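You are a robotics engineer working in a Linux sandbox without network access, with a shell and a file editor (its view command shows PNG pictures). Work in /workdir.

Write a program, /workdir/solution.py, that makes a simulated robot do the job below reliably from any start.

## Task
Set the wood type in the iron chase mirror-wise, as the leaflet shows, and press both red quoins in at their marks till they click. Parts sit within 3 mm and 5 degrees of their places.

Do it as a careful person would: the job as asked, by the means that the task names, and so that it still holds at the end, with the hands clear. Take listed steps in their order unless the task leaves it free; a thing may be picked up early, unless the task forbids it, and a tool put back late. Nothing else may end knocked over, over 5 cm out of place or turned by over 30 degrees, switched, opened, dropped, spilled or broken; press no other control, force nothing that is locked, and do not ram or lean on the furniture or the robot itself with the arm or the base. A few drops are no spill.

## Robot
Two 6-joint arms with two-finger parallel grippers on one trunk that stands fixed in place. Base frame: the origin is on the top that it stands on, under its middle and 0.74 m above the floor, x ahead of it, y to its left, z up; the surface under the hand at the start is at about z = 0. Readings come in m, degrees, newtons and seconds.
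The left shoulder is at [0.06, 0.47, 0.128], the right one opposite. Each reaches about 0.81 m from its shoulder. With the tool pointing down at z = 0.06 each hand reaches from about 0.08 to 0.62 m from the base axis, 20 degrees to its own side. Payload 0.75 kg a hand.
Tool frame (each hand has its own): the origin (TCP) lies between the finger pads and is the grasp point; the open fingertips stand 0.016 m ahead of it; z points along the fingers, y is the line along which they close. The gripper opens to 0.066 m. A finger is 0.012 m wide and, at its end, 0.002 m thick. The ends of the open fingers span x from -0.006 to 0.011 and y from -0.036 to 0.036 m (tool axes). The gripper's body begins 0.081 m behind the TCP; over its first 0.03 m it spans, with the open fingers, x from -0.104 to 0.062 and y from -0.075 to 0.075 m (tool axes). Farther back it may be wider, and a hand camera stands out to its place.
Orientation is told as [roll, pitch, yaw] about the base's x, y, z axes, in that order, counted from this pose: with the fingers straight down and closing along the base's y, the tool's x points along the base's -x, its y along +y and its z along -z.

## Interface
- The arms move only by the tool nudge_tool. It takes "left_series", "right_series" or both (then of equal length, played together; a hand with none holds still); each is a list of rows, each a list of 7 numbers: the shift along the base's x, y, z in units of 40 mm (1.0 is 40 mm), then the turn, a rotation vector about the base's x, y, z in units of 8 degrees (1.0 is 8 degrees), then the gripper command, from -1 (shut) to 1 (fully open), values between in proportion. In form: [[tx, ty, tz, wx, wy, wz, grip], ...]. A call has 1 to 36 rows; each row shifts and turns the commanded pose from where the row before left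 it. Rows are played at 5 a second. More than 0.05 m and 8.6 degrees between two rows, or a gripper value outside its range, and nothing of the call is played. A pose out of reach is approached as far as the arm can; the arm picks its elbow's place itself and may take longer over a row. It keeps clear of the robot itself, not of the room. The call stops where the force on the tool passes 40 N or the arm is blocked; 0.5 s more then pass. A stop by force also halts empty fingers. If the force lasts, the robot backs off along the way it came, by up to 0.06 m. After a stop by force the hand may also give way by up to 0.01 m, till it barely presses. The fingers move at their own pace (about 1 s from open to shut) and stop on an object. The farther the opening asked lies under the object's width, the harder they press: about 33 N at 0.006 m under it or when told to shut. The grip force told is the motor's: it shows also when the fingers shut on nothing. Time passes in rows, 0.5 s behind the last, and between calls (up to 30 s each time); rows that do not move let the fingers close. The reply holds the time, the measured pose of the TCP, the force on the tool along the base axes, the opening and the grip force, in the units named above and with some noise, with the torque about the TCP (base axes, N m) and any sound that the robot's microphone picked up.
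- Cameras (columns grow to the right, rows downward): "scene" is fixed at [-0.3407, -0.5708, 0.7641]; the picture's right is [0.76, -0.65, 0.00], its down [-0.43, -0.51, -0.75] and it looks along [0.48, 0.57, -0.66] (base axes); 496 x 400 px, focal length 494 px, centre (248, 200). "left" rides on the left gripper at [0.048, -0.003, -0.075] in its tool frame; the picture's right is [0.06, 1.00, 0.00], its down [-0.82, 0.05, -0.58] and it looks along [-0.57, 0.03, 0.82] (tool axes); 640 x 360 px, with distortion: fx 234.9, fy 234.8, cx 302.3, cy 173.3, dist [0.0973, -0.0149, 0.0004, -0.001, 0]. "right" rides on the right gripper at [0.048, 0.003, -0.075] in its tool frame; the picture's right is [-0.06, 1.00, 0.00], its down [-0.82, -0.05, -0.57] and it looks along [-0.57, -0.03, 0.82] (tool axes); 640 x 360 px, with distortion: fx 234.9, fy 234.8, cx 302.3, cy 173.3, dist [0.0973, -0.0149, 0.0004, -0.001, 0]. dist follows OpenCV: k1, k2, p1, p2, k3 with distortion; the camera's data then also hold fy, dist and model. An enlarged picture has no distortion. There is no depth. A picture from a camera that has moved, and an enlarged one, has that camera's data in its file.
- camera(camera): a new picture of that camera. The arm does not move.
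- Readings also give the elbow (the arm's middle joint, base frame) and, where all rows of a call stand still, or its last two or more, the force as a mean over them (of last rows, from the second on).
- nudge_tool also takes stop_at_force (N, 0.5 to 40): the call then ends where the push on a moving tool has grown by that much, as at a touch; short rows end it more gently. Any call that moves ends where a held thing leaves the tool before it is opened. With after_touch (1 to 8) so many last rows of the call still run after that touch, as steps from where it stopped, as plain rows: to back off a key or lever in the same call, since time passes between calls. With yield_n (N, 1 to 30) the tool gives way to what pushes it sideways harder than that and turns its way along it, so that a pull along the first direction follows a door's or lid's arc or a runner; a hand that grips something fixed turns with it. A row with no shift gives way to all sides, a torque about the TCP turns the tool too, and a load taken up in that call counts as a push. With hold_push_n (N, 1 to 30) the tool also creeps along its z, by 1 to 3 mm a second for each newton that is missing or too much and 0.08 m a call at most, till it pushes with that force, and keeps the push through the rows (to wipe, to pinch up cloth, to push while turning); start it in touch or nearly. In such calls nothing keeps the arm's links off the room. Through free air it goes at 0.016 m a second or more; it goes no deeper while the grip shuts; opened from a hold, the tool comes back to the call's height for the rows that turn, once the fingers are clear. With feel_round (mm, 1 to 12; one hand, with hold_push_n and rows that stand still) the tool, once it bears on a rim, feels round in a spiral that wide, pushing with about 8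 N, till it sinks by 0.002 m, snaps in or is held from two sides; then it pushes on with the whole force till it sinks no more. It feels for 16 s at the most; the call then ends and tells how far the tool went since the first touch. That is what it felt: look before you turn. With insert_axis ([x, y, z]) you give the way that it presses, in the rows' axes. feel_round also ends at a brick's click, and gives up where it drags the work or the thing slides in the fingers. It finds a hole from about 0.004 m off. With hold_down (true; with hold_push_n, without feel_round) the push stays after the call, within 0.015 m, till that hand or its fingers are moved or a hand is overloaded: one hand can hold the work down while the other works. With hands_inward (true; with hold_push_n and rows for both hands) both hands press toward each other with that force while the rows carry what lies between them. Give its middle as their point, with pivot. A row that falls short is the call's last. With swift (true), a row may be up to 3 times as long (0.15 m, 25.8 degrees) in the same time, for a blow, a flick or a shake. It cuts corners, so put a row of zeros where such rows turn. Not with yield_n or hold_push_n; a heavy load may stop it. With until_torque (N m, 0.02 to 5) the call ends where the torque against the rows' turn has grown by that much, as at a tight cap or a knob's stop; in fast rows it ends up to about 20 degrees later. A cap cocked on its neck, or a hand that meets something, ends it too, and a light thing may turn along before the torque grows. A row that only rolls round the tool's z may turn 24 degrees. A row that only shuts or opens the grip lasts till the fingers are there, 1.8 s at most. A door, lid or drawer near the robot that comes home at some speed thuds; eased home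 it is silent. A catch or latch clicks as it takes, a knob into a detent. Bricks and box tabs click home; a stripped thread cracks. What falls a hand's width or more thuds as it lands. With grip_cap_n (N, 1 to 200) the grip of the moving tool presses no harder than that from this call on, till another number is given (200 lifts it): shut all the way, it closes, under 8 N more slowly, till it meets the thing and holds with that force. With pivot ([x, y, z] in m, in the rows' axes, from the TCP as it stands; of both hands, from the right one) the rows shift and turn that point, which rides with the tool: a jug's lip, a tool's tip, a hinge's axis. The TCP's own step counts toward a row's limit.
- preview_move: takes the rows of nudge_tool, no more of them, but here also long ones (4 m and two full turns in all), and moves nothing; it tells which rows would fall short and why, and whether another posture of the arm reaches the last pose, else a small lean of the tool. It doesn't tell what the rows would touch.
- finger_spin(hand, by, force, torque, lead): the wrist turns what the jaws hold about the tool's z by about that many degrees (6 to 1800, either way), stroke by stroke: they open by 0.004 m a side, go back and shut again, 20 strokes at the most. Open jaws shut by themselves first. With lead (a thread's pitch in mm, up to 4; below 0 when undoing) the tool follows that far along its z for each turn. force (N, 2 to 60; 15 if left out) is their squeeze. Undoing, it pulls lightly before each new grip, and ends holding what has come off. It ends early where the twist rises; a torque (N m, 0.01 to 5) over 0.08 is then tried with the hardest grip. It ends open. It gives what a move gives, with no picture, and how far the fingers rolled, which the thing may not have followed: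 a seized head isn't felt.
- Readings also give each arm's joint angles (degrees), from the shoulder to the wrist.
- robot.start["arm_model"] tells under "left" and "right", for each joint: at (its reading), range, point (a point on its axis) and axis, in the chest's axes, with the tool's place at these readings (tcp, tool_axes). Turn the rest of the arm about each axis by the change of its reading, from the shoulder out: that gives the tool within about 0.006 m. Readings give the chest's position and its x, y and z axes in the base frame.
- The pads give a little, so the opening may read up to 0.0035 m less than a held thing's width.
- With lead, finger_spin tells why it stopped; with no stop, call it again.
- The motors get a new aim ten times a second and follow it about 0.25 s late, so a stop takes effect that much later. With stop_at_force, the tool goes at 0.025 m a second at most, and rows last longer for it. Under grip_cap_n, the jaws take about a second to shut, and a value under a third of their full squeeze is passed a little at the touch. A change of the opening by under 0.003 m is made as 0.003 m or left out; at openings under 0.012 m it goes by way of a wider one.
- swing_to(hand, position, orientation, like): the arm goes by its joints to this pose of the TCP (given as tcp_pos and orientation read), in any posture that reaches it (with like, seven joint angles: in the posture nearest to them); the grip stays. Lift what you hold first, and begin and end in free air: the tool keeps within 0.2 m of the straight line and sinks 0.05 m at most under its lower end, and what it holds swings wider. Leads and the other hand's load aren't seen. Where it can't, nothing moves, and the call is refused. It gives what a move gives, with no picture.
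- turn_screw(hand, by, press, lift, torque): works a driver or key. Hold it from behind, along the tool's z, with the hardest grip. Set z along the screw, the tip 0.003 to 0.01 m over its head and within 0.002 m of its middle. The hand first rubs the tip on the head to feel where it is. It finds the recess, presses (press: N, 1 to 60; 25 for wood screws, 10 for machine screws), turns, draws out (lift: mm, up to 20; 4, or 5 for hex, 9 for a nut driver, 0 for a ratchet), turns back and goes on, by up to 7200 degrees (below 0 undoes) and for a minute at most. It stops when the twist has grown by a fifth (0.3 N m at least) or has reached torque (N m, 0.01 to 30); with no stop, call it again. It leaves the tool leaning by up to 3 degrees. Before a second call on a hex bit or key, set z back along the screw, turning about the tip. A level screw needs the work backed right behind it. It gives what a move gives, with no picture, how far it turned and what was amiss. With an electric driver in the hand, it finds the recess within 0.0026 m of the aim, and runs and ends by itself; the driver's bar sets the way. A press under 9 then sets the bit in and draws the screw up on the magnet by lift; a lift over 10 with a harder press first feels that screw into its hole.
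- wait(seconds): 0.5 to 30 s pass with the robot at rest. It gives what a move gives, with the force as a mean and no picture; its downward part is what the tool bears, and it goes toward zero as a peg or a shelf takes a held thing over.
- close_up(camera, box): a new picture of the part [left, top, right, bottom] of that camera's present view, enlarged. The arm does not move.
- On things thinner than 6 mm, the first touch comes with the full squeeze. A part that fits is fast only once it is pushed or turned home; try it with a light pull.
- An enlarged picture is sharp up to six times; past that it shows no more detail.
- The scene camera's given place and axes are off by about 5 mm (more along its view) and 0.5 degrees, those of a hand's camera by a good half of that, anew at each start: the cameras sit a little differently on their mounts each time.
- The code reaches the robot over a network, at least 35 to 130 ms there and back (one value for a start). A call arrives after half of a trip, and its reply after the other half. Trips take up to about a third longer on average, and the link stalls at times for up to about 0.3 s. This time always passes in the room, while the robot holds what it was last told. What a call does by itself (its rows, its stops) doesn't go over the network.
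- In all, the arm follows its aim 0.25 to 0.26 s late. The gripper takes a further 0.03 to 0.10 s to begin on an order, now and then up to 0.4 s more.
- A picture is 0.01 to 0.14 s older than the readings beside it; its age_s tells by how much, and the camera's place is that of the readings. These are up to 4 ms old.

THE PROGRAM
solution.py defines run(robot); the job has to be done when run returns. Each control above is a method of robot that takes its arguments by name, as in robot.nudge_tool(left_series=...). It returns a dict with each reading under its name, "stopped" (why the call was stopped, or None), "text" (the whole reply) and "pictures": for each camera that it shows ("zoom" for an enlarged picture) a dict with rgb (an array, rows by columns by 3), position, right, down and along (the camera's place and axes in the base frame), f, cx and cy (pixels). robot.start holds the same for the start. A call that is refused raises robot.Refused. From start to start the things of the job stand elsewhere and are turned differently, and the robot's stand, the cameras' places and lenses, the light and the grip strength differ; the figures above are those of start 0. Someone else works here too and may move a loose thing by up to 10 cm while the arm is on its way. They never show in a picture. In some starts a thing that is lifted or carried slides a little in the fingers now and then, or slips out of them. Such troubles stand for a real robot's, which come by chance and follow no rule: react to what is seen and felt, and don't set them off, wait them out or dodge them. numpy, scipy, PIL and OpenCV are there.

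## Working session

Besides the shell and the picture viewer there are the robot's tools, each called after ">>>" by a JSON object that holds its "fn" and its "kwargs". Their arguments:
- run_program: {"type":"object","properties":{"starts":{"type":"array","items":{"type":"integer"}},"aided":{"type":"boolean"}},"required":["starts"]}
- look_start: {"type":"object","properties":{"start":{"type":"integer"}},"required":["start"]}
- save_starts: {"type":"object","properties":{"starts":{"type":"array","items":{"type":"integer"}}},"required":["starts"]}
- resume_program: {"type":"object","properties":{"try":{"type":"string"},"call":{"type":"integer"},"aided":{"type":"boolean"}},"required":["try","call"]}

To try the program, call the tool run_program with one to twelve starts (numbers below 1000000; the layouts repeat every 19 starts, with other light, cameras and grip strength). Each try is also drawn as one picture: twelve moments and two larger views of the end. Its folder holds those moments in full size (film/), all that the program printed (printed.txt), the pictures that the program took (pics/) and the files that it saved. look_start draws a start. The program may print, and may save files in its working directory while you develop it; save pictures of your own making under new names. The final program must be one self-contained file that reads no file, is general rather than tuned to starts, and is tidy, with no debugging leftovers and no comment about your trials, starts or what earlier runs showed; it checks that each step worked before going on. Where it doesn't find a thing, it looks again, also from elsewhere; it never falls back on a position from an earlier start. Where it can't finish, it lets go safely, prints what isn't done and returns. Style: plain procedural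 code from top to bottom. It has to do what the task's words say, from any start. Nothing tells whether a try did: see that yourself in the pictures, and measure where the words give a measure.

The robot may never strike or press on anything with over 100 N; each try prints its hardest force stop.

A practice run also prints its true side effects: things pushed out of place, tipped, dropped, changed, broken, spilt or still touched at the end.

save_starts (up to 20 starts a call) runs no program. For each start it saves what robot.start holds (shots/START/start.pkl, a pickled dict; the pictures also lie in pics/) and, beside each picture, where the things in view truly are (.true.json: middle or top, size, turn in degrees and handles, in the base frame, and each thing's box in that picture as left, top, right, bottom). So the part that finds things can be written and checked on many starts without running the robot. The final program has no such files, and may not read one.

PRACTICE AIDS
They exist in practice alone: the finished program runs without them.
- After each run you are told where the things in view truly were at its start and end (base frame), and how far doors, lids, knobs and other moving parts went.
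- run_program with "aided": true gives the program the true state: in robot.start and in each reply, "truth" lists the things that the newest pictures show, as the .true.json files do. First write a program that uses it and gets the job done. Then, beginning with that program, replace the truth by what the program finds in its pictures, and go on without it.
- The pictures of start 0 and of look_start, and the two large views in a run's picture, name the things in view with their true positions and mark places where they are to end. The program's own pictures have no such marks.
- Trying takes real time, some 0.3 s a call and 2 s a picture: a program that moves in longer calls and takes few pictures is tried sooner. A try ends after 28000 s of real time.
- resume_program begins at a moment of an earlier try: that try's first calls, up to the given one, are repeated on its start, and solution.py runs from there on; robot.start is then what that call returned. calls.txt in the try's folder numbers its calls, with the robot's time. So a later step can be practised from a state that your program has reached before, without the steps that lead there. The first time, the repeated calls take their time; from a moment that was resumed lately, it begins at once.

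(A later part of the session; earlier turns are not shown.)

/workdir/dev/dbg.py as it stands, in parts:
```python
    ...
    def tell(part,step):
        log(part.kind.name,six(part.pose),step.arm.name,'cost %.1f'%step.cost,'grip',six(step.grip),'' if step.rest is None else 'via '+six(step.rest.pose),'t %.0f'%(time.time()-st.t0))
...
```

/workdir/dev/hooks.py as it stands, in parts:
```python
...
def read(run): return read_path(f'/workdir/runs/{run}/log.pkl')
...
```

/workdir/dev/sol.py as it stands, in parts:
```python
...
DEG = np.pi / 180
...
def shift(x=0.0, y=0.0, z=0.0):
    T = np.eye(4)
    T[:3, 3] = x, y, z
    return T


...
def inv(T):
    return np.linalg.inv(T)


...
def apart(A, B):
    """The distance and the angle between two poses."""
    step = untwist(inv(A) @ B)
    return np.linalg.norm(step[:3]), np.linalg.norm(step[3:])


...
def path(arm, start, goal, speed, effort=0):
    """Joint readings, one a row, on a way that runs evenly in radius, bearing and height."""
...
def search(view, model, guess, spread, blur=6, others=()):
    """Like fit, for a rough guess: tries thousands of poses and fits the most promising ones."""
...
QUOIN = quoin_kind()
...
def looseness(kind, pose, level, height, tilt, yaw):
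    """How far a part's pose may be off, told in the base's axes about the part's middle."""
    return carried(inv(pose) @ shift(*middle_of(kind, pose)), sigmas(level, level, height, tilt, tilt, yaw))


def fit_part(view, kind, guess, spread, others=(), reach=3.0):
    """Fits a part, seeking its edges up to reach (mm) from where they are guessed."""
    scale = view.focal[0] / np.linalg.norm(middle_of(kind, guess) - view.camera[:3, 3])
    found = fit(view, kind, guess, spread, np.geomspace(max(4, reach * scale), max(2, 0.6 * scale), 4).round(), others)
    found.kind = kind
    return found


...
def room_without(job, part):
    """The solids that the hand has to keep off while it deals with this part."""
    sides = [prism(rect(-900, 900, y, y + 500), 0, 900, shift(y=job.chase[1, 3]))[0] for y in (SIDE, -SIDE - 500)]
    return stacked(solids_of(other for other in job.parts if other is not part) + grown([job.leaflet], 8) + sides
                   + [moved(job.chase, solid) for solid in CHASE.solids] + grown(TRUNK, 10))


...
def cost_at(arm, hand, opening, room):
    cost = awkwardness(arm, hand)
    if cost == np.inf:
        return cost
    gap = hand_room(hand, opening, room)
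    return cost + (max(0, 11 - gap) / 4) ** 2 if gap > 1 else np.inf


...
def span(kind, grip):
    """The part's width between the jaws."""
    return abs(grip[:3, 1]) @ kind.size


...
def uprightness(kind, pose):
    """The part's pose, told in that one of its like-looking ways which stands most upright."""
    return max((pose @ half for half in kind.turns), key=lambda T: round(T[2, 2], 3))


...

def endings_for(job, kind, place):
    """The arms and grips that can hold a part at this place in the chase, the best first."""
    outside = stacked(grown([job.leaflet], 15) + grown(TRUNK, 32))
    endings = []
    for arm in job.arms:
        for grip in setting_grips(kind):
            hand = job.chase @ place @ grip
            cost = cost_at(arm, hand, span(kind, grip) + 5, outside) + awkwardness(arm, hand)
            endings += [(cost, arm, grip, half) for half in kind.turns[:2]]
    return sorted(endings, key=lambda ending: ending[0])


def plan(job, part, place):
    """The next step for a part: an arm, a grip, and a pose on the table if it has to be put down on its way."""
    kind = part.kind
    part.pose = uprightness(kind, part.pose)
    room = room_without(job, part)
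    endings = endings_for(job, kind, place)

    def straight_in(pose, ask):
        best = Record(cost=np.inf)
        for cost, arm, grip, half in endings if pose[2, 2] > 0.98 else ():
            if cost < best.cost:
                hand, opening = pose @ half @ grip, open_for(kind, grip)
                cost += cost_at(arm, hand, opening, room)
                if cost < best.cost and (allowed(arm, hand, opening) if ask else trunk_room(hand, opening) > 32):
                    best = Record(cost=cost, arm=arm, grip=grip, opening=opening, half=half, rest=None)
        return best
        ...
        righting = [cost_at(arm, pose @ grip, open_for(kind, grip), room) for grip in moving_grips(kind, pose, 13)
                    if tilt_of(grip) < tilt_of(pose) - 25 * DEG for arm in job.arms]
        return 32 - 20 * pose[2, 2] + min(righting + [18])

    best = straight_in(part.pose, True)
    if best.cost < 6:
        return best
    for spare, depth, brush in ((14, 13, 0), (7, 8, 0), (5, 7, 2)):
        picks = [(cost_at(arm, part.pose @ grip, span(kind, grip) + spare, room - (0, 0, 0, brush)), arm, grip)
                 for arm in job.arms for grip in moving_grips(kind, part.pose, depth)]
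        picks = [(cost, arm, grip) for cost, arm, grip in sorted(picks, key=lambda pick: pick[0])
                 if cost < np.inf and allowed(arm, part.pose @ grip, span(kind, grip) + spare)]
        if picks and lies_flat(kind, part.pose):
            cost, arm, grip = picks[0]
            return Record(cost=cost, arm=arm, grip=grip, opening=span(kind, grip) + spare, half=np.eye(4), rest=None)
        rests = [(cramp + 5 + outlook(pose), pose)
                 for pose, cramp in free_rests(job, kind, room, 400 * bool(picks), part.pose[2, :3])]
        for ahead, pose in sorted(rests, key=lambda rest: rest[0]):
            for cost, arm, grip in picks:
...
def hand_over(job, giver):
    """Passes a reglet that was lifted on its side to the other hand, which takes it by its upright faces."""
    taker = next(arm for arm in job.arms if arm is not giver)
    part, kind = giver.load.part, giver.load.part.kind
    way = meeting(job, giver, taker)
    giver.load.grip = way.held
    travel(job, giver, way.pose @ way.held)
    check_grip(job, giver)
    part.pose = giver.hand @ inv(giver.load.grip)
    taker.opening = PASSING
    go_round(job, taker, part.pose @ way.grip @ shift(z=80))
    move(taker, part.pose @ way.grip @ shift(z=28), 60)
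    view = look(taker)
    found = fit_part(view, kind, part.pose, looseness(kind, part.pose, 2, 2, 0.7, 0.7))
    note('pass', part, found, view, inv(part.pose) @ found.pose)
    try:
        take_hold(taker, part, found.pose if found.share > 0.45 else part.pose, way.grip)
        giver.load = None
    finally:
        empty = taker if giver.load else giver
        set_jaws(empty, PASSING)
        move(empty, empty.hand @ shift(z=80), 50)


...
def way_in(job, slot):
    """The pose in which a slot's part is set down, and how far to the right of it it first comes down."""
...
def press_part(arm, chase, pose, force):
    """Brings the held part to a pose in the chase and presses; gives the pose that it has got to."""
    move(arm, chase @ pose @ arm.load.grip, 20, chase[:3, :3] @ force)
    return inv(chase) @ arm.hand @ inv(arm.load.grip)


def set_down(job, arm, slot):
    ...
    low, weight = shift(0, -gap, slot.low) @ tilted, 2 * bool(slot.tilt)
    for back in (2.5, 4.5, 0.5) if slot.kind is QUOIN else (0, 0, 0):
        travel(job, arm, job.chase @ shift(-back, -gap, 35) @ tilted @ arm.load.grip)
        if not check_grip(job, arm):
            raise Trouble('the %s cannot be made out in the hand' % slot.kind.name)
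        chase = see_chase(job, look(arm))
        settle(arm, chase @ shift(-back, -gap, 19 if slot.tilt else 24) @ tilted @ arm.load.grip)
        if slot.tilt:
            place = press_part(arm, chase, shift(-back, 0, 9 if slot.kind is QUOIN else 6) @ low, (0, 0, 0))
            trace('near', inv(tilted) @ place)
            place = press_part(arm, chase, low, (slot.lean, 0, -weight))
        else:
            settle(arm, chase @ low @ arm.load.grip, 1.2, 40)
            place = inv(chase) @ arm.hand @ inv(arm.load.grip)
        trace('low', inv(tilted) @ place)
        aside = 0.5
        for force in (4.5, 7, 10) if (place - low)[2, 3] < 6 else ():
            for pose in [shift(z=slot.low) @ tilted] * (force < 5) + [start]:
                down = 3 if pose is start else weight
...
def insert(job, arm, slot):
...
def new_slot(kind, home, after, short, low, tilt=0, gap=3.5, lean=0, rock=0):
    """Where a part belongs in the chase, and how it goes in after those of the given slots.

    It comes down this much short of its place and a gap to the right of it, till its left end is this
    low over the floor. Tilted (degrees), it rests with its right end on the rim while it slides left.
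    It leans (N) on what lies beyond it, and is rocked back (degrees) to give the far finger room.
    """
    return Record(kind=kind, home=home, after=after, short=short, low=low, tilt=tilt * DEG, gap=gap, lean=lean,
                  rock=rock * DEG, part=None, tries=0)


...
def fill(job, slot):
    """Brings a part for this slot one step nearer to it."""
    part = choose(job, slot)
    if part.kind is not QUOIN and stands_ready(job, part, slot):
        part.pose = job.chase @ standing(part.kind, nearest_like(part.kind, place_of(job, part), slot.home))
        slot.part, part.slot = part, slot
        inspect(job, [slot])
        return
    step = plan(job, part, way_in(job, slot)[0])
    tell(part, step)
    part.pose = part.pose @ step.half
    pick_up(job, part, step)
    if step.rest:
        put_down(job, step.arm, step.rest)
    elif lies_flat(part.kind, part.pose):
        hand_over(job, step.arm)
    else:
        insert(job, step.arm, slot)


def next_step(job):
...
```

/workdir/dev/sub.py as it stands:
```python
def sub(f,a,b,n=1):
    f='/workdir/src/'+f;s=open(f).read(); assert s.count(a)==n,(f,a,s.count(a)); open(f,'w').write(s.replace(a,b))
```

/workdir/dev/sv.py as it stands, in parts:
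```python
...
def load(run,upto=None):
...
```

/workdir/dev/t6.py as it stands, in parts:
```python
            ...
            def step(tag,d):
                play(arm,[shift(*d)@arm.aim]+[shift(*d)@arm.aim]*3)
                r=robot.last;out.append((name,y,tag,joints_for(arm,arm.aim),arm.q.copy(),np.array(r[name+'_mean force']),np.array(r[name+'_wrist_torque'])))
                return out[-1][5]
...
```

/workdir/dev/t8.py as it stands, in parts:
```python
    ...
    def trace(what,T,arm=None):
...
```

View /workdir/view/a.png

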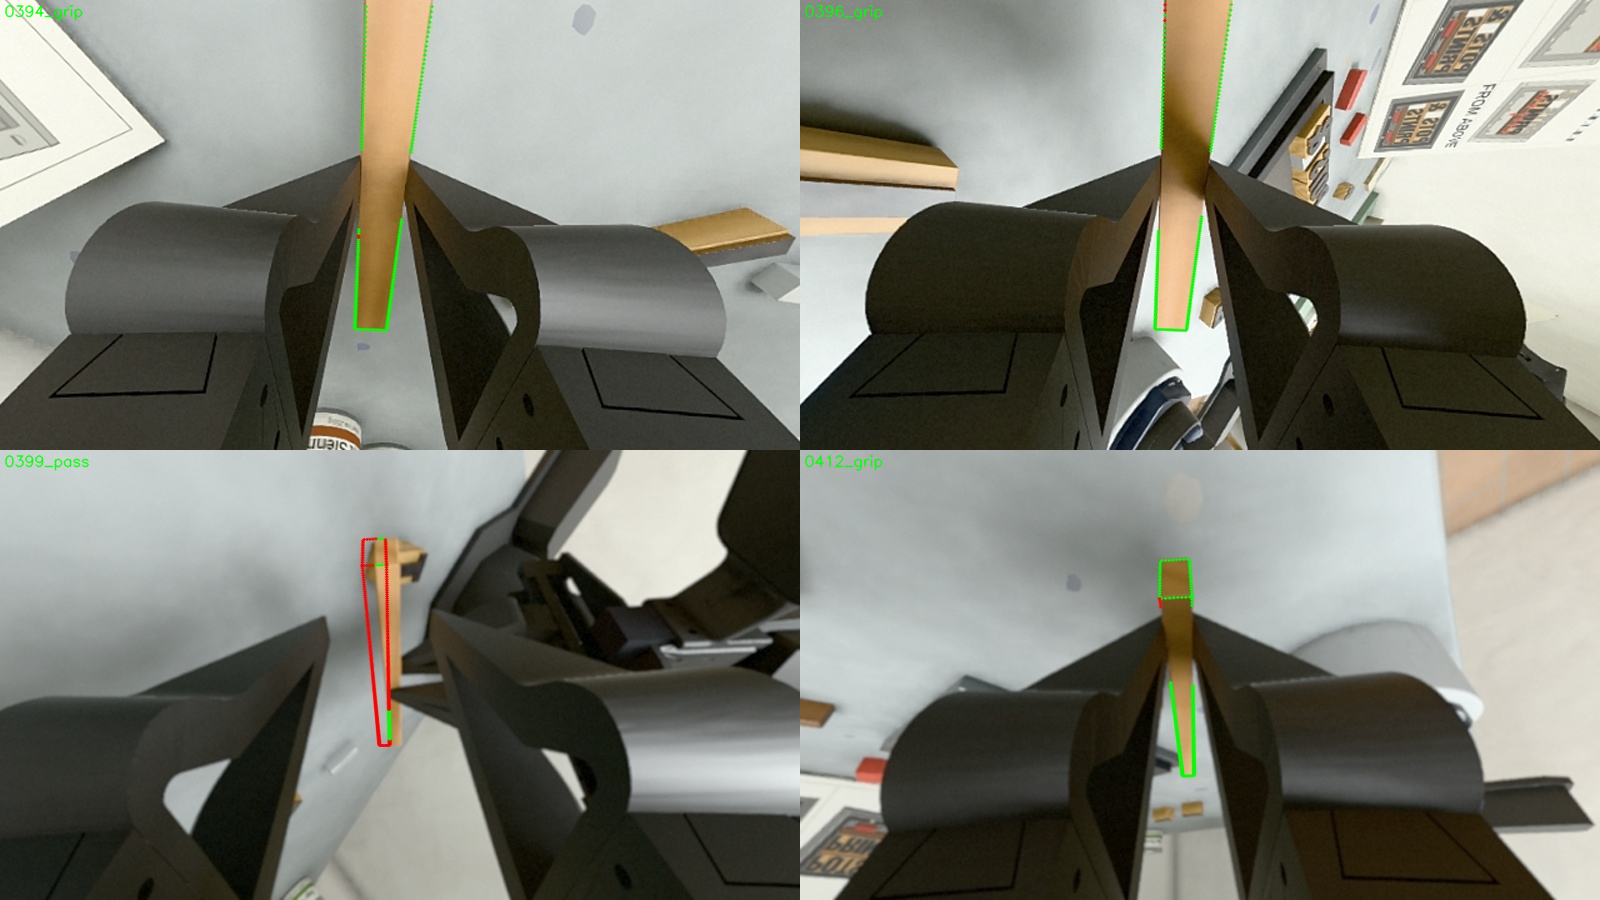

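```bash
cd /workdir; python3 - <<'E'
import sys;sys.path.insert(0,'dev')
from sub import sub
sub('g_hand.py',"    found = fit_part(view, kind, part.pose, looseness(kind, part.pose, 2, 2, 0.7, 0.7))\n","    found = search(view, kind, part.pose, looseness(kind, part.pose, 4, 4, 1, 1))\n")
sub('f_plan.py','''def plan(job, part, place):
    """The next step for a part: an arm, a grip, and a pose on the table if it has to be put down on its way."""
    kind = part.kind
    part.pose = uprightness(kind, part.pose)
    room = room_without(job, part)
    endings = endings_for(job, kind, place)

''','''def distrust(failed, arm, grip):
    """A cost for an arm and a grip with which more than one of these steps has failed."""
    return 5 * max(0, sum(step.arm is arm and apart(step.grip, grip)[1] < 3 * DEG for step in failed) - 1)


def plan(job, part, place, failed):
    """The next step for a part: an arm, a grip, and a pose on the table if it has to be put down on its way."""
    kind = part.kind
    part.pose = uprightness(kind, part.pose)
    room = room_without(job, part)
    endings = endings_for(job, kind, place, failed)

''')
sub('f_plan.py',"def endings_for(job, kind, place):","def endings_for(job, kind, place, failed=()):")
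sub('f_plan.py',"            endings += [(cost, arm, grip, half) for half","            endings += [(cost + distrust(failed, arm, grip), arm, grip, half) for half")
sub('f_plan.py','''        picks = [(cost_at(arm, part.pose @ grip, span(kind, grip) + spare, room - (0, 0, 0, brush)), arm, grip)
                 for arm in job.arms''','''        picks = [(cost_at(arm, part.pose @ grip, span(kind, grip) + spare, room - (0, 0, 0, brush))
                  + distrust(failed, arm, grip), arm, grip)
                 for arm in job.arms''')
sub('i_run.py',"part=None, tries=0)","part=None, tries=0, failed=[])")
sub('i_run.py','''    step = plan(job, part, way_in(job, slot)[0])
    tell(part, step)
''','''    step = plan(job, part, way_in(job, slot)[0], slot.failed)
    tell(part, step)
    slot.failed.append(step)
''')
sub('i_run.py','''        insert(job, step.arm, slot)
''','''        insert(job, step.arm, slot)
    slot.failed.pop()
''')
sub('h_set.py','''            place = press_part(arm, chase, shift(-back, 0, 9 if slot.kind is QUOIN else 6) @ low, (0, 0, 0))
            trace('near', inv(tilted) @ place)
''','''            press_part(arm, chase, shift(-back, 0, 9 if slot.kind is QUOIN else 6) @ low, (0, 0, 0))
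            trace('near', inv(chase @ tilted) @ arm.hand @ inv(arm.load.grip))
''')
E
sed -i "s/else grep -vE '^\\\\s+(note|trace|tell)\\\\(' dev\/sol.py > solution.py; fi/else grep -vE '^\\\\s+(note|trace|tell)\\\\(' dev\/sol.py | sed 's\/, hit=hit\/\/' > solution.py; fi/" dev/build.sh; cat dev/build.sh; dev/build.sh dev/t4.py; cat > dev/ok.py <<'E'
import sys,re
for r in sys.argv[1:]:
    t=open(f'/workdir/runs/{r}/dbg.txt').read() 
    e=[l for l in t.split('\n') if ' END ' in l]
    v=[[float(x) for x in p.split()[-4:]] for l in e for p in l.split('END')[1].split('|') if not p.strip().endswith('-')]
    print(r,len(v),'worst',[max(abs(a[k]) for a in v) for k in range(4)] if v else '')
E
```

```text
#!/bin/bash
# build.sh [tail file]: joins the sources; with a tail file the result is a development build
cd /workdir; cat src/[a-y]_*.py > dev/sol.py
if [ -n "$1" ]; then cat dev/sol.py $1 > solution.py; else grep -vE '^\s+(note|trace|tell)\(' dev/sol.py | sed 's/, hit=hit//' > solution.py; fi
python3 -m py_compile solution.py
```

>>> {"fn": "run_program", "kwargs": {"starts": [1003,1008,1012,1016,1021,1025,1030,1034,1039,1043]}}

```text
start 1003: the program ran to its end; ended at 1325 s after 728 calls; force stops 0; side effects: none; picture: runs/029_start1003/film.png
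truly, at the start (base frame, m): letter p block middle [0.071, -0.18, 0.012], turned 129.0 degrees; letter o block middle [0.352, 0.273, 0.012], turned 78.0 degrees; letter t block middle [0.381, -0.367, 0.012], turned 39.0 degrees; letter s block middle [0.057, 0.093, 0.012], turned -63.0 degrees; wide spacer middle [0.003, -0.107, 0.008], turned -127.0 degrees; ampersand block middle [0.293, -0.364, 0.012], turned 18.0 degrees; thin reglet middle [0.221, 0.157, 0.008], turned -1.0 degrees; letter p block middle [0.23, 0.279, 0.012], turned -24.0 degrees; letter r block middle [0.136, -0.355, 0.012], turned -78.0 degrees; letter i block middle [0.167, 0.091, 0.012], turned -21.0 degrees; letter n block middle [0.417, -0.506, 0.012], turned -56.0 degrees; letter t block middle [0.125, 0.249, 0.012], turned -114.0 degrees; letter s block middle [0.362, -0.304, 0.012], turned -78.0 degrees; narrow spacer middle [0.199, 0.21, 0.008], turned -57.0 degrees; thick reglet middle [0.37, -0.433, 0.008], turned 3.0 degrees; wedge quoin middle [0.404, -0.067, 0.008], turned -47.0 degrees
truly, at the end (base frame, m): letter p block middle [0.275, -0.222, 0.024], turned -90.0 degrees; letter o block middle [0.275, -0.192, 0.024], turned 90.0 degrees; letter t block middle [0.275, -0.164, 0.024], turned -90.0 degrees; letter s block middle [0.224, -0.093, 0.024], turned -90.0 degrees; wide spacer middle [0.275, -0.112, 0.02], turned 90.0 degrees; ampersand block middle [0.275, -0.082, 0.024], turned -90.0 degrees; thin reglet middle [0.25, -0.15, 0.02], turned -90.0 degrees; letter p block middle [0.224, -0.222, 0.024], turned -90.0 degrees; letter r block middle [0.224, -0.193, 0.024], turned -90.0 degrees; letter i block middle [0.224, -0.171, 0.024], turned 90.0 degrees;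 letter n block middle [0.224, -0.148, 0.024], turned -90.0 degrees; letter t block middle [0.224, -0.119, 0.024], turned -90.0 degrees; letter s block middle [0.275, -0.138, 0.024], turned -90.0 degrees; narrow spacer middle [0.224, -0.072, 0.02], turned -90.0 degrees; thick reglet middle [0.197, -0.15, 0.02], turned 90.0 degrees; wedge quoin middle [0.182, -0.105, 0.023], turned 90.0 degrees
[420] Trouble: the letter N lies otherwise than thought
[728] The forme is set, and both quoins have clicked home.

start 1008: the program ran to its end; ended at 1354 s after 696 calls; force stops 0; side effects: none; picture: runs/029_start1008/film.png
truly, at the start (base frame, m): letter p block middle [0.139, -0.233, 0.012], turned -25.0 degrees; letter o block middle [0.191, 0.216, 0.012], turned 89.0 degrees; letter t block middle [0.452, -0.183, 0.012], turned 75.0 degrees; letter s block middle [0.035, 0.294, 0.012], turned -61.0 degrees; wide spacer middle [0.335, 0.281, 0.008], turned 119.0 degrees; ampersand block middle [0.174, -0.119, 0.012], turned 169.0 degrees; thin reglet middle [0.402, 0.249, 0.008], turned 90.0 degrees; letter p block middle [0.305, 0.2, 0.012], turned -90.0 degrees; letter r block middle [0.148, 0.0, 0.012], turned 123.0 degrees; letter i block middle [0.273, 0.293, 0.012], turned -33.0 degrees; letter n block middle [0.454, -0.032, 0.012], turned 158.0 degrees; letter t block middle [0.048, 0.107, 0.012], turned 30.0 degrees; letter s block middle [0.21, -0.272, 0.012], turned 113.0 degrees; narrow spacer middle [0.082, 0.216, 0.008], turned -137.0 degrees; thick reglet middle [0.416, -0.308, 0.008], turned 169.0 degrees; wedge quoin middle [0.43, 0.099, 0.008], turned -100.0 degrees
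truly, at the end (base frame, m): letter p block middle [0.274, -0.072, 0.024], turned -90.0 degrees; letter o block middle [0.325, -0.042, 0.024], turned 90.0 degrees; letter t block middle [0.325, -0.014, 0.024], turned -90.0 degrees; letter s block middle [0.274, 0.057, 0.024], turned -90.0 degrees; wide spacer middle [0.325, 0.037, 0.02], turned 90.0 degrees; ampersand block middle [0.325, 0.068, 0.024], turned -90.0 degrees; thin reglet middle [0.3, 0.0, 0.02], turned -90.0 degrees; letter p block middle [0.325, -0.072, 0.024], turned -90.0 degrees; letter r block middle [0.274, -0.043, 0.024], turned -90.0 degrees; letter i block middle [0.274, -0.021, 0.024], turned -90.0 degrees; letter n block middle [0.274, 0.002, 0.024], turned -90.0 degrees; letter t block middle [0.274, 0.031, 0.024], turned -90.0 degrees; letter s block middle [0.325, 0.011, 0.024], turned -90.0 degrees; narrow spacer middle [0.274, 0.078, 0.02], turned -90.0 degrees; thick reglet middle [0.247, 0.0, 0.02], turned -90.0 degrees; wedge quoin middle [0.232, 0.045, 0.023], turned 90.0 degrees
[247] Trouble: the letter P is not where it was
[696] The forme is set, and both quoins have clicked home.

start 1012: the program ran to its end; ended at 1239 s after 669 calls; force stops 0; side effects: none; picture: runs/029_start1012/film.png
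truly, at the start (base frame, m): letter p block middle [0.223, -0.188, 0.012], turned 102.0 degrees; letter o block middle [0.253, 0.351, 0.012], turned 111.0 degrees; letter t block middle [0.368, -0.101, 0.012], turned -67.0 degrees; letter s block middle [0.061, 0.271, 0.012], turned 98.0 degrees; wide spacer middle [0.232, 0.272, 0.008], turned 72.0 degrees; ampersand block middle [0.418, 0.11, 0.012], turned -18.0 degrees; thin reglet middle [0.38, 0.316, 0.008], turned -93.0 degrees; letter p block middle [0.244, 0.536, 0.012], turned 77.0 degrees; letter r block middle [0.124, -0.024, 0.012], turned -13.0 degrees; letter i block middle [0.456, 0.244, 0.012], turned -125.0 degrees; letter n block middle [0.449, -0.059, 0.012], turned 56.0 degrees; letter t block middle [0.148, 0.115, 0.012], turned -70.0 degrees; letter s block middle [0.133, -0.175, 0.012], turned -33.0 degrees; narrow spacer middle [0.335, 0.381, 0.008], turned 20.0 degrees; thick reglet middle [0.458, -0.222, 0.008], turned 44.0 degrees; wedge quoin middle [0.455, 0.175, 0.008], turned -154.0 degrees
truly, at the end (base frame, m): letter p block middle [0.325, -0.022, 0.024], turned -90.0 degrees; letter o block middle [0.325, 0.008, 0.024], turned -90.0 degrees; letter t block middle [0.325, 0.036, 0.024], turned -90.0 degrees; letter s block middle [0.274, 0.107, 0.024], turned -90.0 degrees; wide spacer middle [0.325, 0.087, 0.02], turned 90.0 degrees; ampersand block middle [0.325, 0.118, 0.024], turned -90.0 degrees; thin reglet middle [0.3, 0.05, 0.02], turned 90.0 degrees; letter p block middle [0.274, -0.022, 0.024], turned -90.0 degrees; letter r block middle [0.274, 0.007, 0.024], turned -90.0 degrees; letter i block middle [0.274, 0.029, 0.024], turned -90.0 degrees; letter n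 block middle [0.274, 0.052, 0.024], turned -90.0 degrees; letter t block middle [0.274, 0.081, 0.024], turned -90.0 degrees; letter s block middle [0.325, 0.061, 0.024], turned -90.0 degrees; narrow spacer middle [0.274, 0.128, 0.02], turned 90.0 degrees; thick reglet middle [0.247, 0.05, 0.02], turned 90.0 degrees; wedge quoin middle [0.232, 0.005, 0.023], turned 90.0 degrees
[669] The forme is set, and both quoins have clicked home.

start 1016: the program ran to its end; ended at 1290 s after 738 calls; force stops 0; side effects: none; picture: runs/029_start1016/film.png
truly, at the start (base frame, m): letter p block middle [0.47, -0.204, 0.012], turned 119.0 degrees; letter o block middle [0.132, -0.094, 0.012], turned 89.0 degrees; letter t block middle [0.197, -0.422, 0.012], turned 80.0 degrees; letter s block middle [0.341, 0.128, 0.012], turned -98.0 degrees; wide spacer middle [0.228, 0.226, 0.008], turned -39.0 degrees; ampersand block middle [0.128, -0.219, 0.012], turned 158.0 degrees; thin reglet middle [0.324, 0.172, 0.008], turned -175.0 degrees; letter p block middle [0.201, 0.094, 0.012], turned 128.0 degrees; letter r block middle [0.333, -0.306, 0.012], turned 85.0 degrees; letter i block middle [0.103, 0.335, 0.012], turned -25.0 degrees; letter n block middle [0.217, -0.311, 0.012], turned 9.0 degrees; letter t block middle [0.488, 0.134, 0.012], turned -24.0 degrees; letter s block middle [0.047, -0.256, 0.012], turned 150.0 degrees; narrow spacer middle [0.279, 0.341, 0.008], turned -28.0 degrees; thick reglet middle [0.439, -0.417, 0.008], turned -18.0 degrees; wedge quoin middle [0.482, -0.113, 0.008], turned 102.0 degrees
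truly, at the end (base frame, m): letter p block middle [0.325, -0.172, 0.024], turned -90.0 degrees; letter o block middle [0.325, -0.143, 0.024], turned 90.0 degrees; letter t block middle [0.274, -0.069, 0.024], turned -90.0 degrees; letter s block middle [0.325, -0.089, 0.024], turned -90.0 degrees; wide spacer middle [0.325, -0.062, 0.02], turned -90.0 degrees; ampersand block middle [0.325, -0.032, 0.024], turned -90.0 degrees; thin reglet middle [0.3, -0.1, 0.02], turned 90.0 degrees; letter p block middle [0.274, -0.172, 0.024], turned -90.0 degrees; letter r block middle [0.274, -0.143, 0.024], turned -90.0 degrees; letter i block middle [0.274, -0.122, 0.024], turned -90.0 degrees; letter n block middle [0.274, -0.098, 0.024], turned -90.0 degrees; letter t block middle [0.325, -0.114, 0.024], turned -90.0 degrees; letter s block middle [0.274, -0.043, 0.024], turned -90.0 degrees; narrow spacer middle [0.274, -0.022, 0.02], turned -90.0 degrees; thick reglet middle [0.247, -0.1, 0.02], turned 90.0 degrees; wedge quoin middle [0.232, -0.055, 0.023], turned 90.0 degrees
[738] The forme is set, and both quoins have clicked home.

start 1021: the program ran to its end; ended at 1349 s after 710 calls; force stops 0; side effects: none; picture: runs/029_start1021/film.png
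truly, at the start (base frame, m): letter p block middle [0.143, 0.045, 0.012], turned -65.0 degrees; letter o block middle [0.042, 0.316, 0.012], turned 98.0 degrees; letter t block middle [0.257, -0.184, 0.012], turned -66.0 degrees; letter s block middle [0.386, 0.161, 0.012], turned 174.0 degrees; wide spacer middle [0.4, 0.399, 0.008], turned -10.0 degrees; ampersand block middle [0.136, -0.127, 0.012], turned 66.0 degrees; thin reglet middle [0.183, 0.335, 0.008], turned -131.0 degrees; letter p block middle [0.538, 0.256, 0.012], turned 152.0 degrees; letter r block middle [0.213, -0.274, 0.012], turned -143.0 degrees; letter i block middle [0.447, 0.21, 0.012], turned 61.0 degrees; letter n block middle [0.469, 0.033, 0.012], turned -4.0 degrees; letter t block middle [0.067, 0.091, 0.012], turned 146.0 degrees; letter s block middle [0.477, -0.378, 0.012], turned 81.0 degrees; narrow spacer middle [0.214, 0.212, 0.008], turned 32.0 degrees; thick reglet middle [0.384, -0.202, 0.008], turned -140.0 degrees; wedge quoin middle [0.388, 0.038, 0.008], turned -64.0 degrees
truly, at the end (base frame, m): letter p block middle [0.325, -0.072, 0.024], turned -90.0 degrees; letter o block middle [0.325, -0.042, 0.024], turned -90.0 degrees; letter t block middle [0.325, -0.014, 0.024], turned -90.0 degrees; letter s block middle [0.325, 0.012, 0.024], turned -90.0 degrees; wide spacer middle [0.325, 0.038, 0.02], turned 90.0 degrees; ampersand block middle [0.325, 0.068, 0.024], turned -90.0 degrees; thin reglet middle [0.3, 0.0, 0.02], turned -90.0 degrees; letter p block middle [0.274, -0.072, 0.024], turned -90.0 degrees; letter r block middle [0.274, -0.043, 0.024], turned -90.0 degrees; letter i block middle [0.274, -0.021, 0.024], turned -90.0 degrees; letter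 n block middle [0.274, 0.002, 0.024], turned -90.0 degrees; letter t block middle [0.274, 0.031, 0.024], turned -90.0 degrees; letter s block middle [0.274, 0.057, 0.024], turned -90.0 degrees; narrow spacer middle [0.274, 0.078, 0.02], turned -90.0 degrees; thick reglet middle [0.247, 0.0, 0.02], turned -90.0 degrees; wedge quoin middle [0.232, -0.045, 0.023], turned 90.0 degrees
[375] Trouble: the letter N is not where it was
[391] Trouble: the letter N lies otherwise than thought
[710] The forme is set, and both quoins have clicked home.

start 1025: the program ran to its end; ended at 1436 s after 750 calls; force stops 0; side effects: none; picture: runs/029_start1025/film.png
truly, at the start (base frame, m): letter p block middle [0.46, -0.183, 0.012], turned 90.0 degrees; letter o block middle [0.209, 0.149, 0.012], turned 21.0 degrees; letter t block middle [0.18, -0.2, 0.012], turned -58.0 degrees; letter s block middle [0.344, 0.21, 0.012], turned 120.0 degrees; wide spacer middle [0.335, 0.352, 0.008], turned 84.0 degrees; ampersand block middle [0.249, -0.208, 0.012], turned -13.0 degrees; thin reglet middle [0.103, 0.03, 0.008], turned 70.0 degrees; letter p block middle [0.061, 0.338, 0.012], turned -102.0 degrees; letter r block middle [0.21, -0.311, 0.012], turned -113.0 degrees; letter i block middle [0.407, 0.013, 0.012], turned 24.0 degrees; letter n block middle [0.422, -0.333, 0.012], turned -103.0 degrees; letter t block middle [0.266, 0.298, 0.012], turned 133.0 degrees; letter s block middle [0.08, -0.093, 0.012], turned -104.0 degrees; narrow spacer middle [0.221, 0.207, 0.008], turned 62.0 degrees; thick reglet middle [0.379, -0.207, 0.008], turned 79.0 degrees; wedge quoin middle [0.435, 0.138, 0.008], turned -106.0 degrees
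truly, at the end (base frame, m): letter p block middle [0.325, -0.072, 0.024], turned -90.0 degrees; letter o block middle [0.325, -0.042, 0.024], turned 90.0 degrees; letter t block middle [0.325, -0.014, 0.024], turned -90.0 degrees; letter s block middle [0.325, 0.011, 0.024], turned -90.0 degrees; wide spacer middle [0.325, 0.037, 0.02], turned -90.0 degrees; ampersand block middle [0.325, 0.068, 0.024], turned -90.0 degrees; thin reglet middle [0.3, 0.0, 0.02], turned 90.0 degrees; letter p block middle [0.274, -0.072, 0.024], turned -90.0 degrees; letter r block middle [0.274, -0.044, 0.024], turned -90.0 degrees; letter i block middle [0.274, -0.022, 0.024], turned -90.0 degrees; letter n block middle [0.274, 0.002, 0.024], turned -90.0 degrees; letter t block middle [0.274, 0.031, 0.024], turned -90.0 degrees; letter s block middle [0.274, 0.057, 0.024], turned -90.0 degrees; narrow spacer middle [0.274, 0.078, 0.02], turned 90.0 degrees; thick reglet middle [0.247, 0.0, 0.02], turned -90.0 degrees; wedge quoin middle [0.232, 0.045, 0.023], turned 90.0 degrees
[325] Trouble: the narrow spacer is not where it was
[750] The forme is set, and both quoins have clicked home.

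start 1030: the program ran to its end; ended at 1309 s after 723 calls; force stops 0; side effects: none; picture: runs/029_start1030/film.png
truly, at the start (base frame, m): letter p block middle [0.118, -0.015, 0.012], turned -54.0 degrees; letter o block middle [0.428, 0.399, 0.012], turned 123.0 degrees; letter t block middle [0.465, -0.147, 0.012], turned 57.0 degrees; letter s block middle [0.065, 0.125, 0.012], turned 108.0 degrees; wide spacer middle [0.46, 0.136, 0.008], turned -43.0 degrees; ampersand block middle [0.238, -0.27, 0.012], turned -114.0 degrees; thin reglet middle [0.281, 0.341, 0.008], turned 180.0 degrees; letter p block middle [0.26, 0.246, 0.012], turned 31.0 degrees; letter r block middle [0.464, -0.282, 0.012], turned -45.0 degrees; letter i block middle [0.392, 0.229, 0.012], turned 163.0 degrees; letter n block middle [0.27, -0.183, 0.012], turned -63.0 degrees; letter t block middle [0.316, 0.392, 0.012], turned -26.0 degrees; letter s block middle [0.161, -0.091, 0.012], turned 13.0 degrees; narrow spacer middle [0.136, 0.08, 0.008], turned -140.0 degrees; thick reglet middle [0.36, -0.262, 0.008], turned -83.0 degrees; wedge quoin middle [0.411, 0.053, 0.008], turned -64.0 degrees
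truly, at the end (base frame, m): letter p block middle [0.325, -0.072, 0.024], turned -90.0 degrees; letter o block middle [0.325, -0.043, 0.024], turned 90.0 degrees; letter t block middle [0.325, -0.015, 0.024], turned -90.0 degrees; letter s block middle [0.274, 0.056, 0.024], turned -90.0 degrees; wide spacer middle [0.325, 0.037, 0.02], turned -90.0 degrees; ampersand block middle [0.325, 0.068, 0.024], turned -90.0 degrees; thin reglet middle [0.3, 0.0, 0.02], turned 90.0 degrees; letter p block middle [0.274, -0.072, 0.024], turned -90.0 degrees; letter r block middle [0.274, -0.043, 0.024], turned -90.0 degrees; letter i block middle [0.274, -0.021, 0.024], turned 90.0 degrees; letter n block middle [0.274, 0.002, 0.024], turned -90.0 degrees; letter t block middle [0.274, 0.031, 0.024], turned -90.0 degrees; letter s block middle [0.325, 0.011, 0.024], turned -90.0 degrees; narrow spacer middle [0.274, 0.078, 0.02], turned 90.0 degrees; thick reglet middle [0.247, 0.0, 0.02], turned -90.0 degrees; wedge quoin middle [0.232, 0.045, 0.023], turned 90.0 degrees
[723] The forme is set, and both quoins have clicked home.

start 1034: the program ran to its end; ended at 1761 s after 886 calls; force stops 0; side effects: none; picture: runs/029_start1034/film.png
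truly, at the start (base frame, m): letter p block middle [0.268, -0.215, 0.012], turned 152.0 degrees; letter o block middle [0.328, 0.3, 0.012], turned 130.0 degrees; letter t block middle [0.384, -0.184, 0.012], turned -60.0 degrees; letter s block middle [0.158, 0.315, 0.012], turned -119.0 degrees; wide spacer middle [0.032, 0.276, 0.008], turned -137.0 degrees; ampersand block middle [0.111, -0.129, 0.012], turned 51.0 degrees; thin reglet middle [0.185, 0.215, 0.008], turned -17.0 degrees; letter p block middle [0.458, 0.118, 0.012], turned -16.0 degrees; letter r block middle [0.107, -0.223, 0.012], turned -137.0 degrees; letter i block middle [0.317, 0.202, 0.012], turned -82.0 degrees; letter n block middle [0.461, -0.22, 0.012], turned -104.0 degrees; letter t block middle [0.22, 0.382, 0.012], turned -86.0 degrees; letter s block middle [0.388, -0.276, 0.012], turned 159.0 degrees; narrow spacer middle [0.392, 0.191, 0.008], turned -87.0 degrees; thick reglet middle [0.473, -0.013, 0.008], turned 95.0 degrees; wedge quoin middle [0.393, 0.116, 0.008], turned -86.0 degrees
truly, at the end (base frame, m): letter p block middle [0.325, -0.072, 0.024], turned -90.0 degrees; letter o block middle [0.325, -0.042, 0.024], turned -90.0 degrees; letter t block middle [0.325, -0.014, 0.024], turned -90.0 degrees; letter s block middle [0.274, 0.057, 0.024], turned -90.0 degrees; wide spacer middle [0.325, 0.037, 0.02], turned 90.0 degrees; ampersand block middle [0.325, 0.068, 0.024], turned -90.0 degrees; thin reglet middle [0.3, 0.0, 0.02], turned 90.0 degrees; letter p block middle [0.274, -0.072, 0.024], turned -90.0 degrees; letter r block middle [0.274, -0.043, 0.024], turned -90.0 degrees; letter i block middle [0.274, -0.022, 0.024], turned -90.0 degrees; letter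 n block middle [0.274, 0.002, 0.024], turned -90.0 degrees; letter t block middle [0.274, 0.031, 0.024], turned -90.0 degrees; letter s block middle [0.325, 0.011, 0.024], turned -90.0 degrees; narrow spacer middle [0.274, 0.078, 0.02], turned 90.0 degrees; thick reglet middle [0.247, 0.0, 0.02], turned -90.0 degrees; wedge quoin middle [0.232, 0.045, 0.023], turned -90.0 degrees
[112] Trouble: the right camera does not make out the chase
[542] Trouble: the letter N lies otherwise than thought
[599] Trouble: the letter R is not where it was
[752] Trouble: the thick reglet is not where it was set down
[886] The forme is set, and both quoins have clicked home.

start 1039: the program ran to its end; ended at 1282 s after 681 calls; force stops 0; side effects: none; picture: runs/029_start1039/film.png
truly, at the start (base frame, m): letter p block middle [0.272, -0.323, 0.012], turned 4.0 degrees; letter o block middle [0.289, 0.399, 0.012], turned -164.0 degrees; letter t block middle [0.189, -0.184, 0.012], turned 108.0 degrees; letter s block middle [0.316, 0.327, 0.012], turned -59.0 degrees; wide spacer middle [0.37, 0.481, 0.008], turned -93.0 degrees; ampersand block middle [0.138, 0.043, 0.012], turned 108.0 degrees; thin reglet middle [0.093, 0.261, 0.008], turned -16.0 degrees; letter p block middle [0.137, 0.148, 0.012], turned 33.0 degrees; letter r block middle [0.123, -0.069, 0.012], turned -177.0 degrees; letter i block middle [0.208, 0.189, 0.012], turned -174.0 degrees; letter n block middle [0.312, -0.162, 0.012], turned -78.0 degrees; letter s block middle [0.169, -0.243, 0.012], turned 12.0 degrees; narrow spacer middle [0.43, 0.076, 0.008], turned 46.0 degrees; thick reglet middle [0.405, -0.303, 0.008], turned -159.0 degrees; wedge quoin middle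 [0.39, 0.178, 0.008], turned 36.0 degrees; wedge quoin middle [0.385, -0.183, 0.008], turned -132.0 degrees
truly, at the end (base frame, m): letter p block middle [0.325, -0.072, 0.024], turned -90.0 degrees; letter o block middle [0.325, -0.043, 0.024], turned -90.0 degrees; letter t block middle [0.325, -0.014, 0.024], turned -90.0 degrees; letter s block middle [0.274, 0.057, 0.024], turned -90.0 degrees; wide spacer middle [0.325, 0.037, 0.02], turned 90.0 degrees; ampersand block middle [0.325, 0.068, 0.024], turned -90.0 degrees; thin reglet middle [0.3, 0.0, 0.02], turned -90.0 degrees; letter p block middle [0.274, -0.072, 0.024], turned -90.0 degrees; letter r block middle [0.274, -0.043, 0.024], turned -90.0 degrees; letter i block middle [0.274, -0.022, 0.024], turned 90.0 degrees; letter n block middle [0.274, 0.002, 0.024], turned -90.0 degrees; letter t block middle [0.274, 0.031, 0.024], turned -90.0 degrees; letter s block middle [0.325, 0.011, 0.024], turned -90.0 degrees; narrow spacer middle [0.274, 0.078, 0.02], turned -90.0 degrees; thick reglet middle [0.247, 0.0, 0.02], turned -90.0 degrees; wedge quoin middle [0.232, 0.045, 0.023], turned 90.0 degrees
[681] The forme is set, and both quoins have clicked home.

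start 1043: the program ran to its end; ended at 1172 s after 564 calls; force stops 0; side effects: none; picture: runs/029_start1043/film.png
truly, at the start (base frame, m): letter p block middle [0.362, -0.17, 0.012], turned 151.0 degrees; letter o block middle [0.29, 0.303, 0.012], turned -13.0 degrees; letter t block middle [0.069, 0.125, 0.012], turned 49.0 degrees; letter s block middle [0.414, 0.401, 0.012], turned 37.0 degrees; wide spacer middle [0.311, 0.219, 0.008], turned 139.0 degrees; ampersand block middle [0.429, -0.205, 0.012], turned 170.0 degrees; thin reglet middle [0.172, 0.23, 0.008], turned 7.0 degrees; letter p block middle [0.193, 0.448, 0.012], turned -27.0 degrees; letter r block middle [0.274, -0.209, 0.012], turned 33.0 degrees; letter i block middle [0.122, 0.017, 0.012], turned -172.0 degrees; letter n block middle [0.292, -0.135, 0.012], turned -123.0 degrees; letter t block middle [0.186, 0.348, 0.012], turned -167.0 degrees; letter s block middle [0.08, -0.05, 0.012], turned -120.0 degrees; narrow spacer middle [0.043, 0.243, 0.008], turned -97.0 degrees; thick reglet middle [0.435, -0.033, 0.008], turned -93.0 degrees; wedge quoin middle [0.388, 0.072, 0.011], turned -105.0 degrees
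truly, at the end (base frame, m): letter p block middle [0.362, -0.17, 0.012], turned 151.0 degrees; letter o block middle [0.29, 0.303, 0.012], turned -13.0 degrees; letter t block middle [0.069, 0.125, 0.012], turned 49.0 degrees; letter s block middle [0.414, 0.401, 0.012], turned 37.0 degrees; wide spacer middle [0.311, 0.219, 0.008], turned 139.0 degrees; ampersand block middle [0.429, -0.205, 0.012], turned 170.0 degrees; thin reglet middle [0.172, 0.23, 0.008], turned 7.0 degrees; letter p block middle [0.193, 0.448, 0.012], turned -27.0 degrees; letter r block middle [0.274, -0.209, 0.012], turned 33.0 degrees; letter i block middle [0.122, 0.017, 0.012], turned -172.0 degrees; letter n block middle [0.292, -0.135, 0.012], turned -123.0 degrees; letter t block middle [0.186, 0.348, 0.012], turned -167.0 degrees; letter s block middle [0.08, -0.05, 0.012], turned -120.0 degrees; narrow spacer middle [0.043, 0.243, 0.008], turned -97.0 degrees; thick reglet middle [0.435, -0.033, 0.008], turned -93.0 degrees; wedge quoin middle [0.388, 0.072, 0.011], turned -105.0 degrees
[112] Trouble: the right camera does not make out the chase
[338] Trouble: the chase is not to be seen
[564] Trouble: the chase is not to be seen
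[564] Not done, no part is set: the chase is not to be seen.
```

```bash
cd /workdir && ls && wc -l src/*.py && cat runs/029_start1043/printed.txt | head -50 && cat runs/029_start1043/dbg.txt | head -80
```

```text
__pycache__
dev
fallback_v1.py
pics
runs
shots
solution.py
src
src_v1
src_v2
src_v3
src_v4
start0
view
   78 src/a_head.py
  221 src/b_arm.py
  259 src/c_see.py
  164 src/d_chase.py
  305 src/e_parts.py
  291 src/f_plan.py
  154 src/g_hand.py
  182 src/h_set.py
  223 src/i_run.py
 1877 total
[112] Trouble: the right camera does not make out the chase
[338] Trouble: the chase is not to be seen
[564] Trouble: the chase is not to be seen
[564] Not done, no part is set: the chase is not to be seen.
[112] !! Trouble: the right camera does not make out the chase
[338] !! Trouble: the chase is not to be seen
[564] !! Trouble: the chase is not to be seen
[564] !! Not done, no part is set: the chase is not to be seen.
[564] END & - | wide spacer - | S - | T - | O - | P - | thin reglet -
[564] END narrow spacer - | S - | T - | N - | I - | R - | P -
[564] END thick reglet -
[564] END quoin - | quoin -
```

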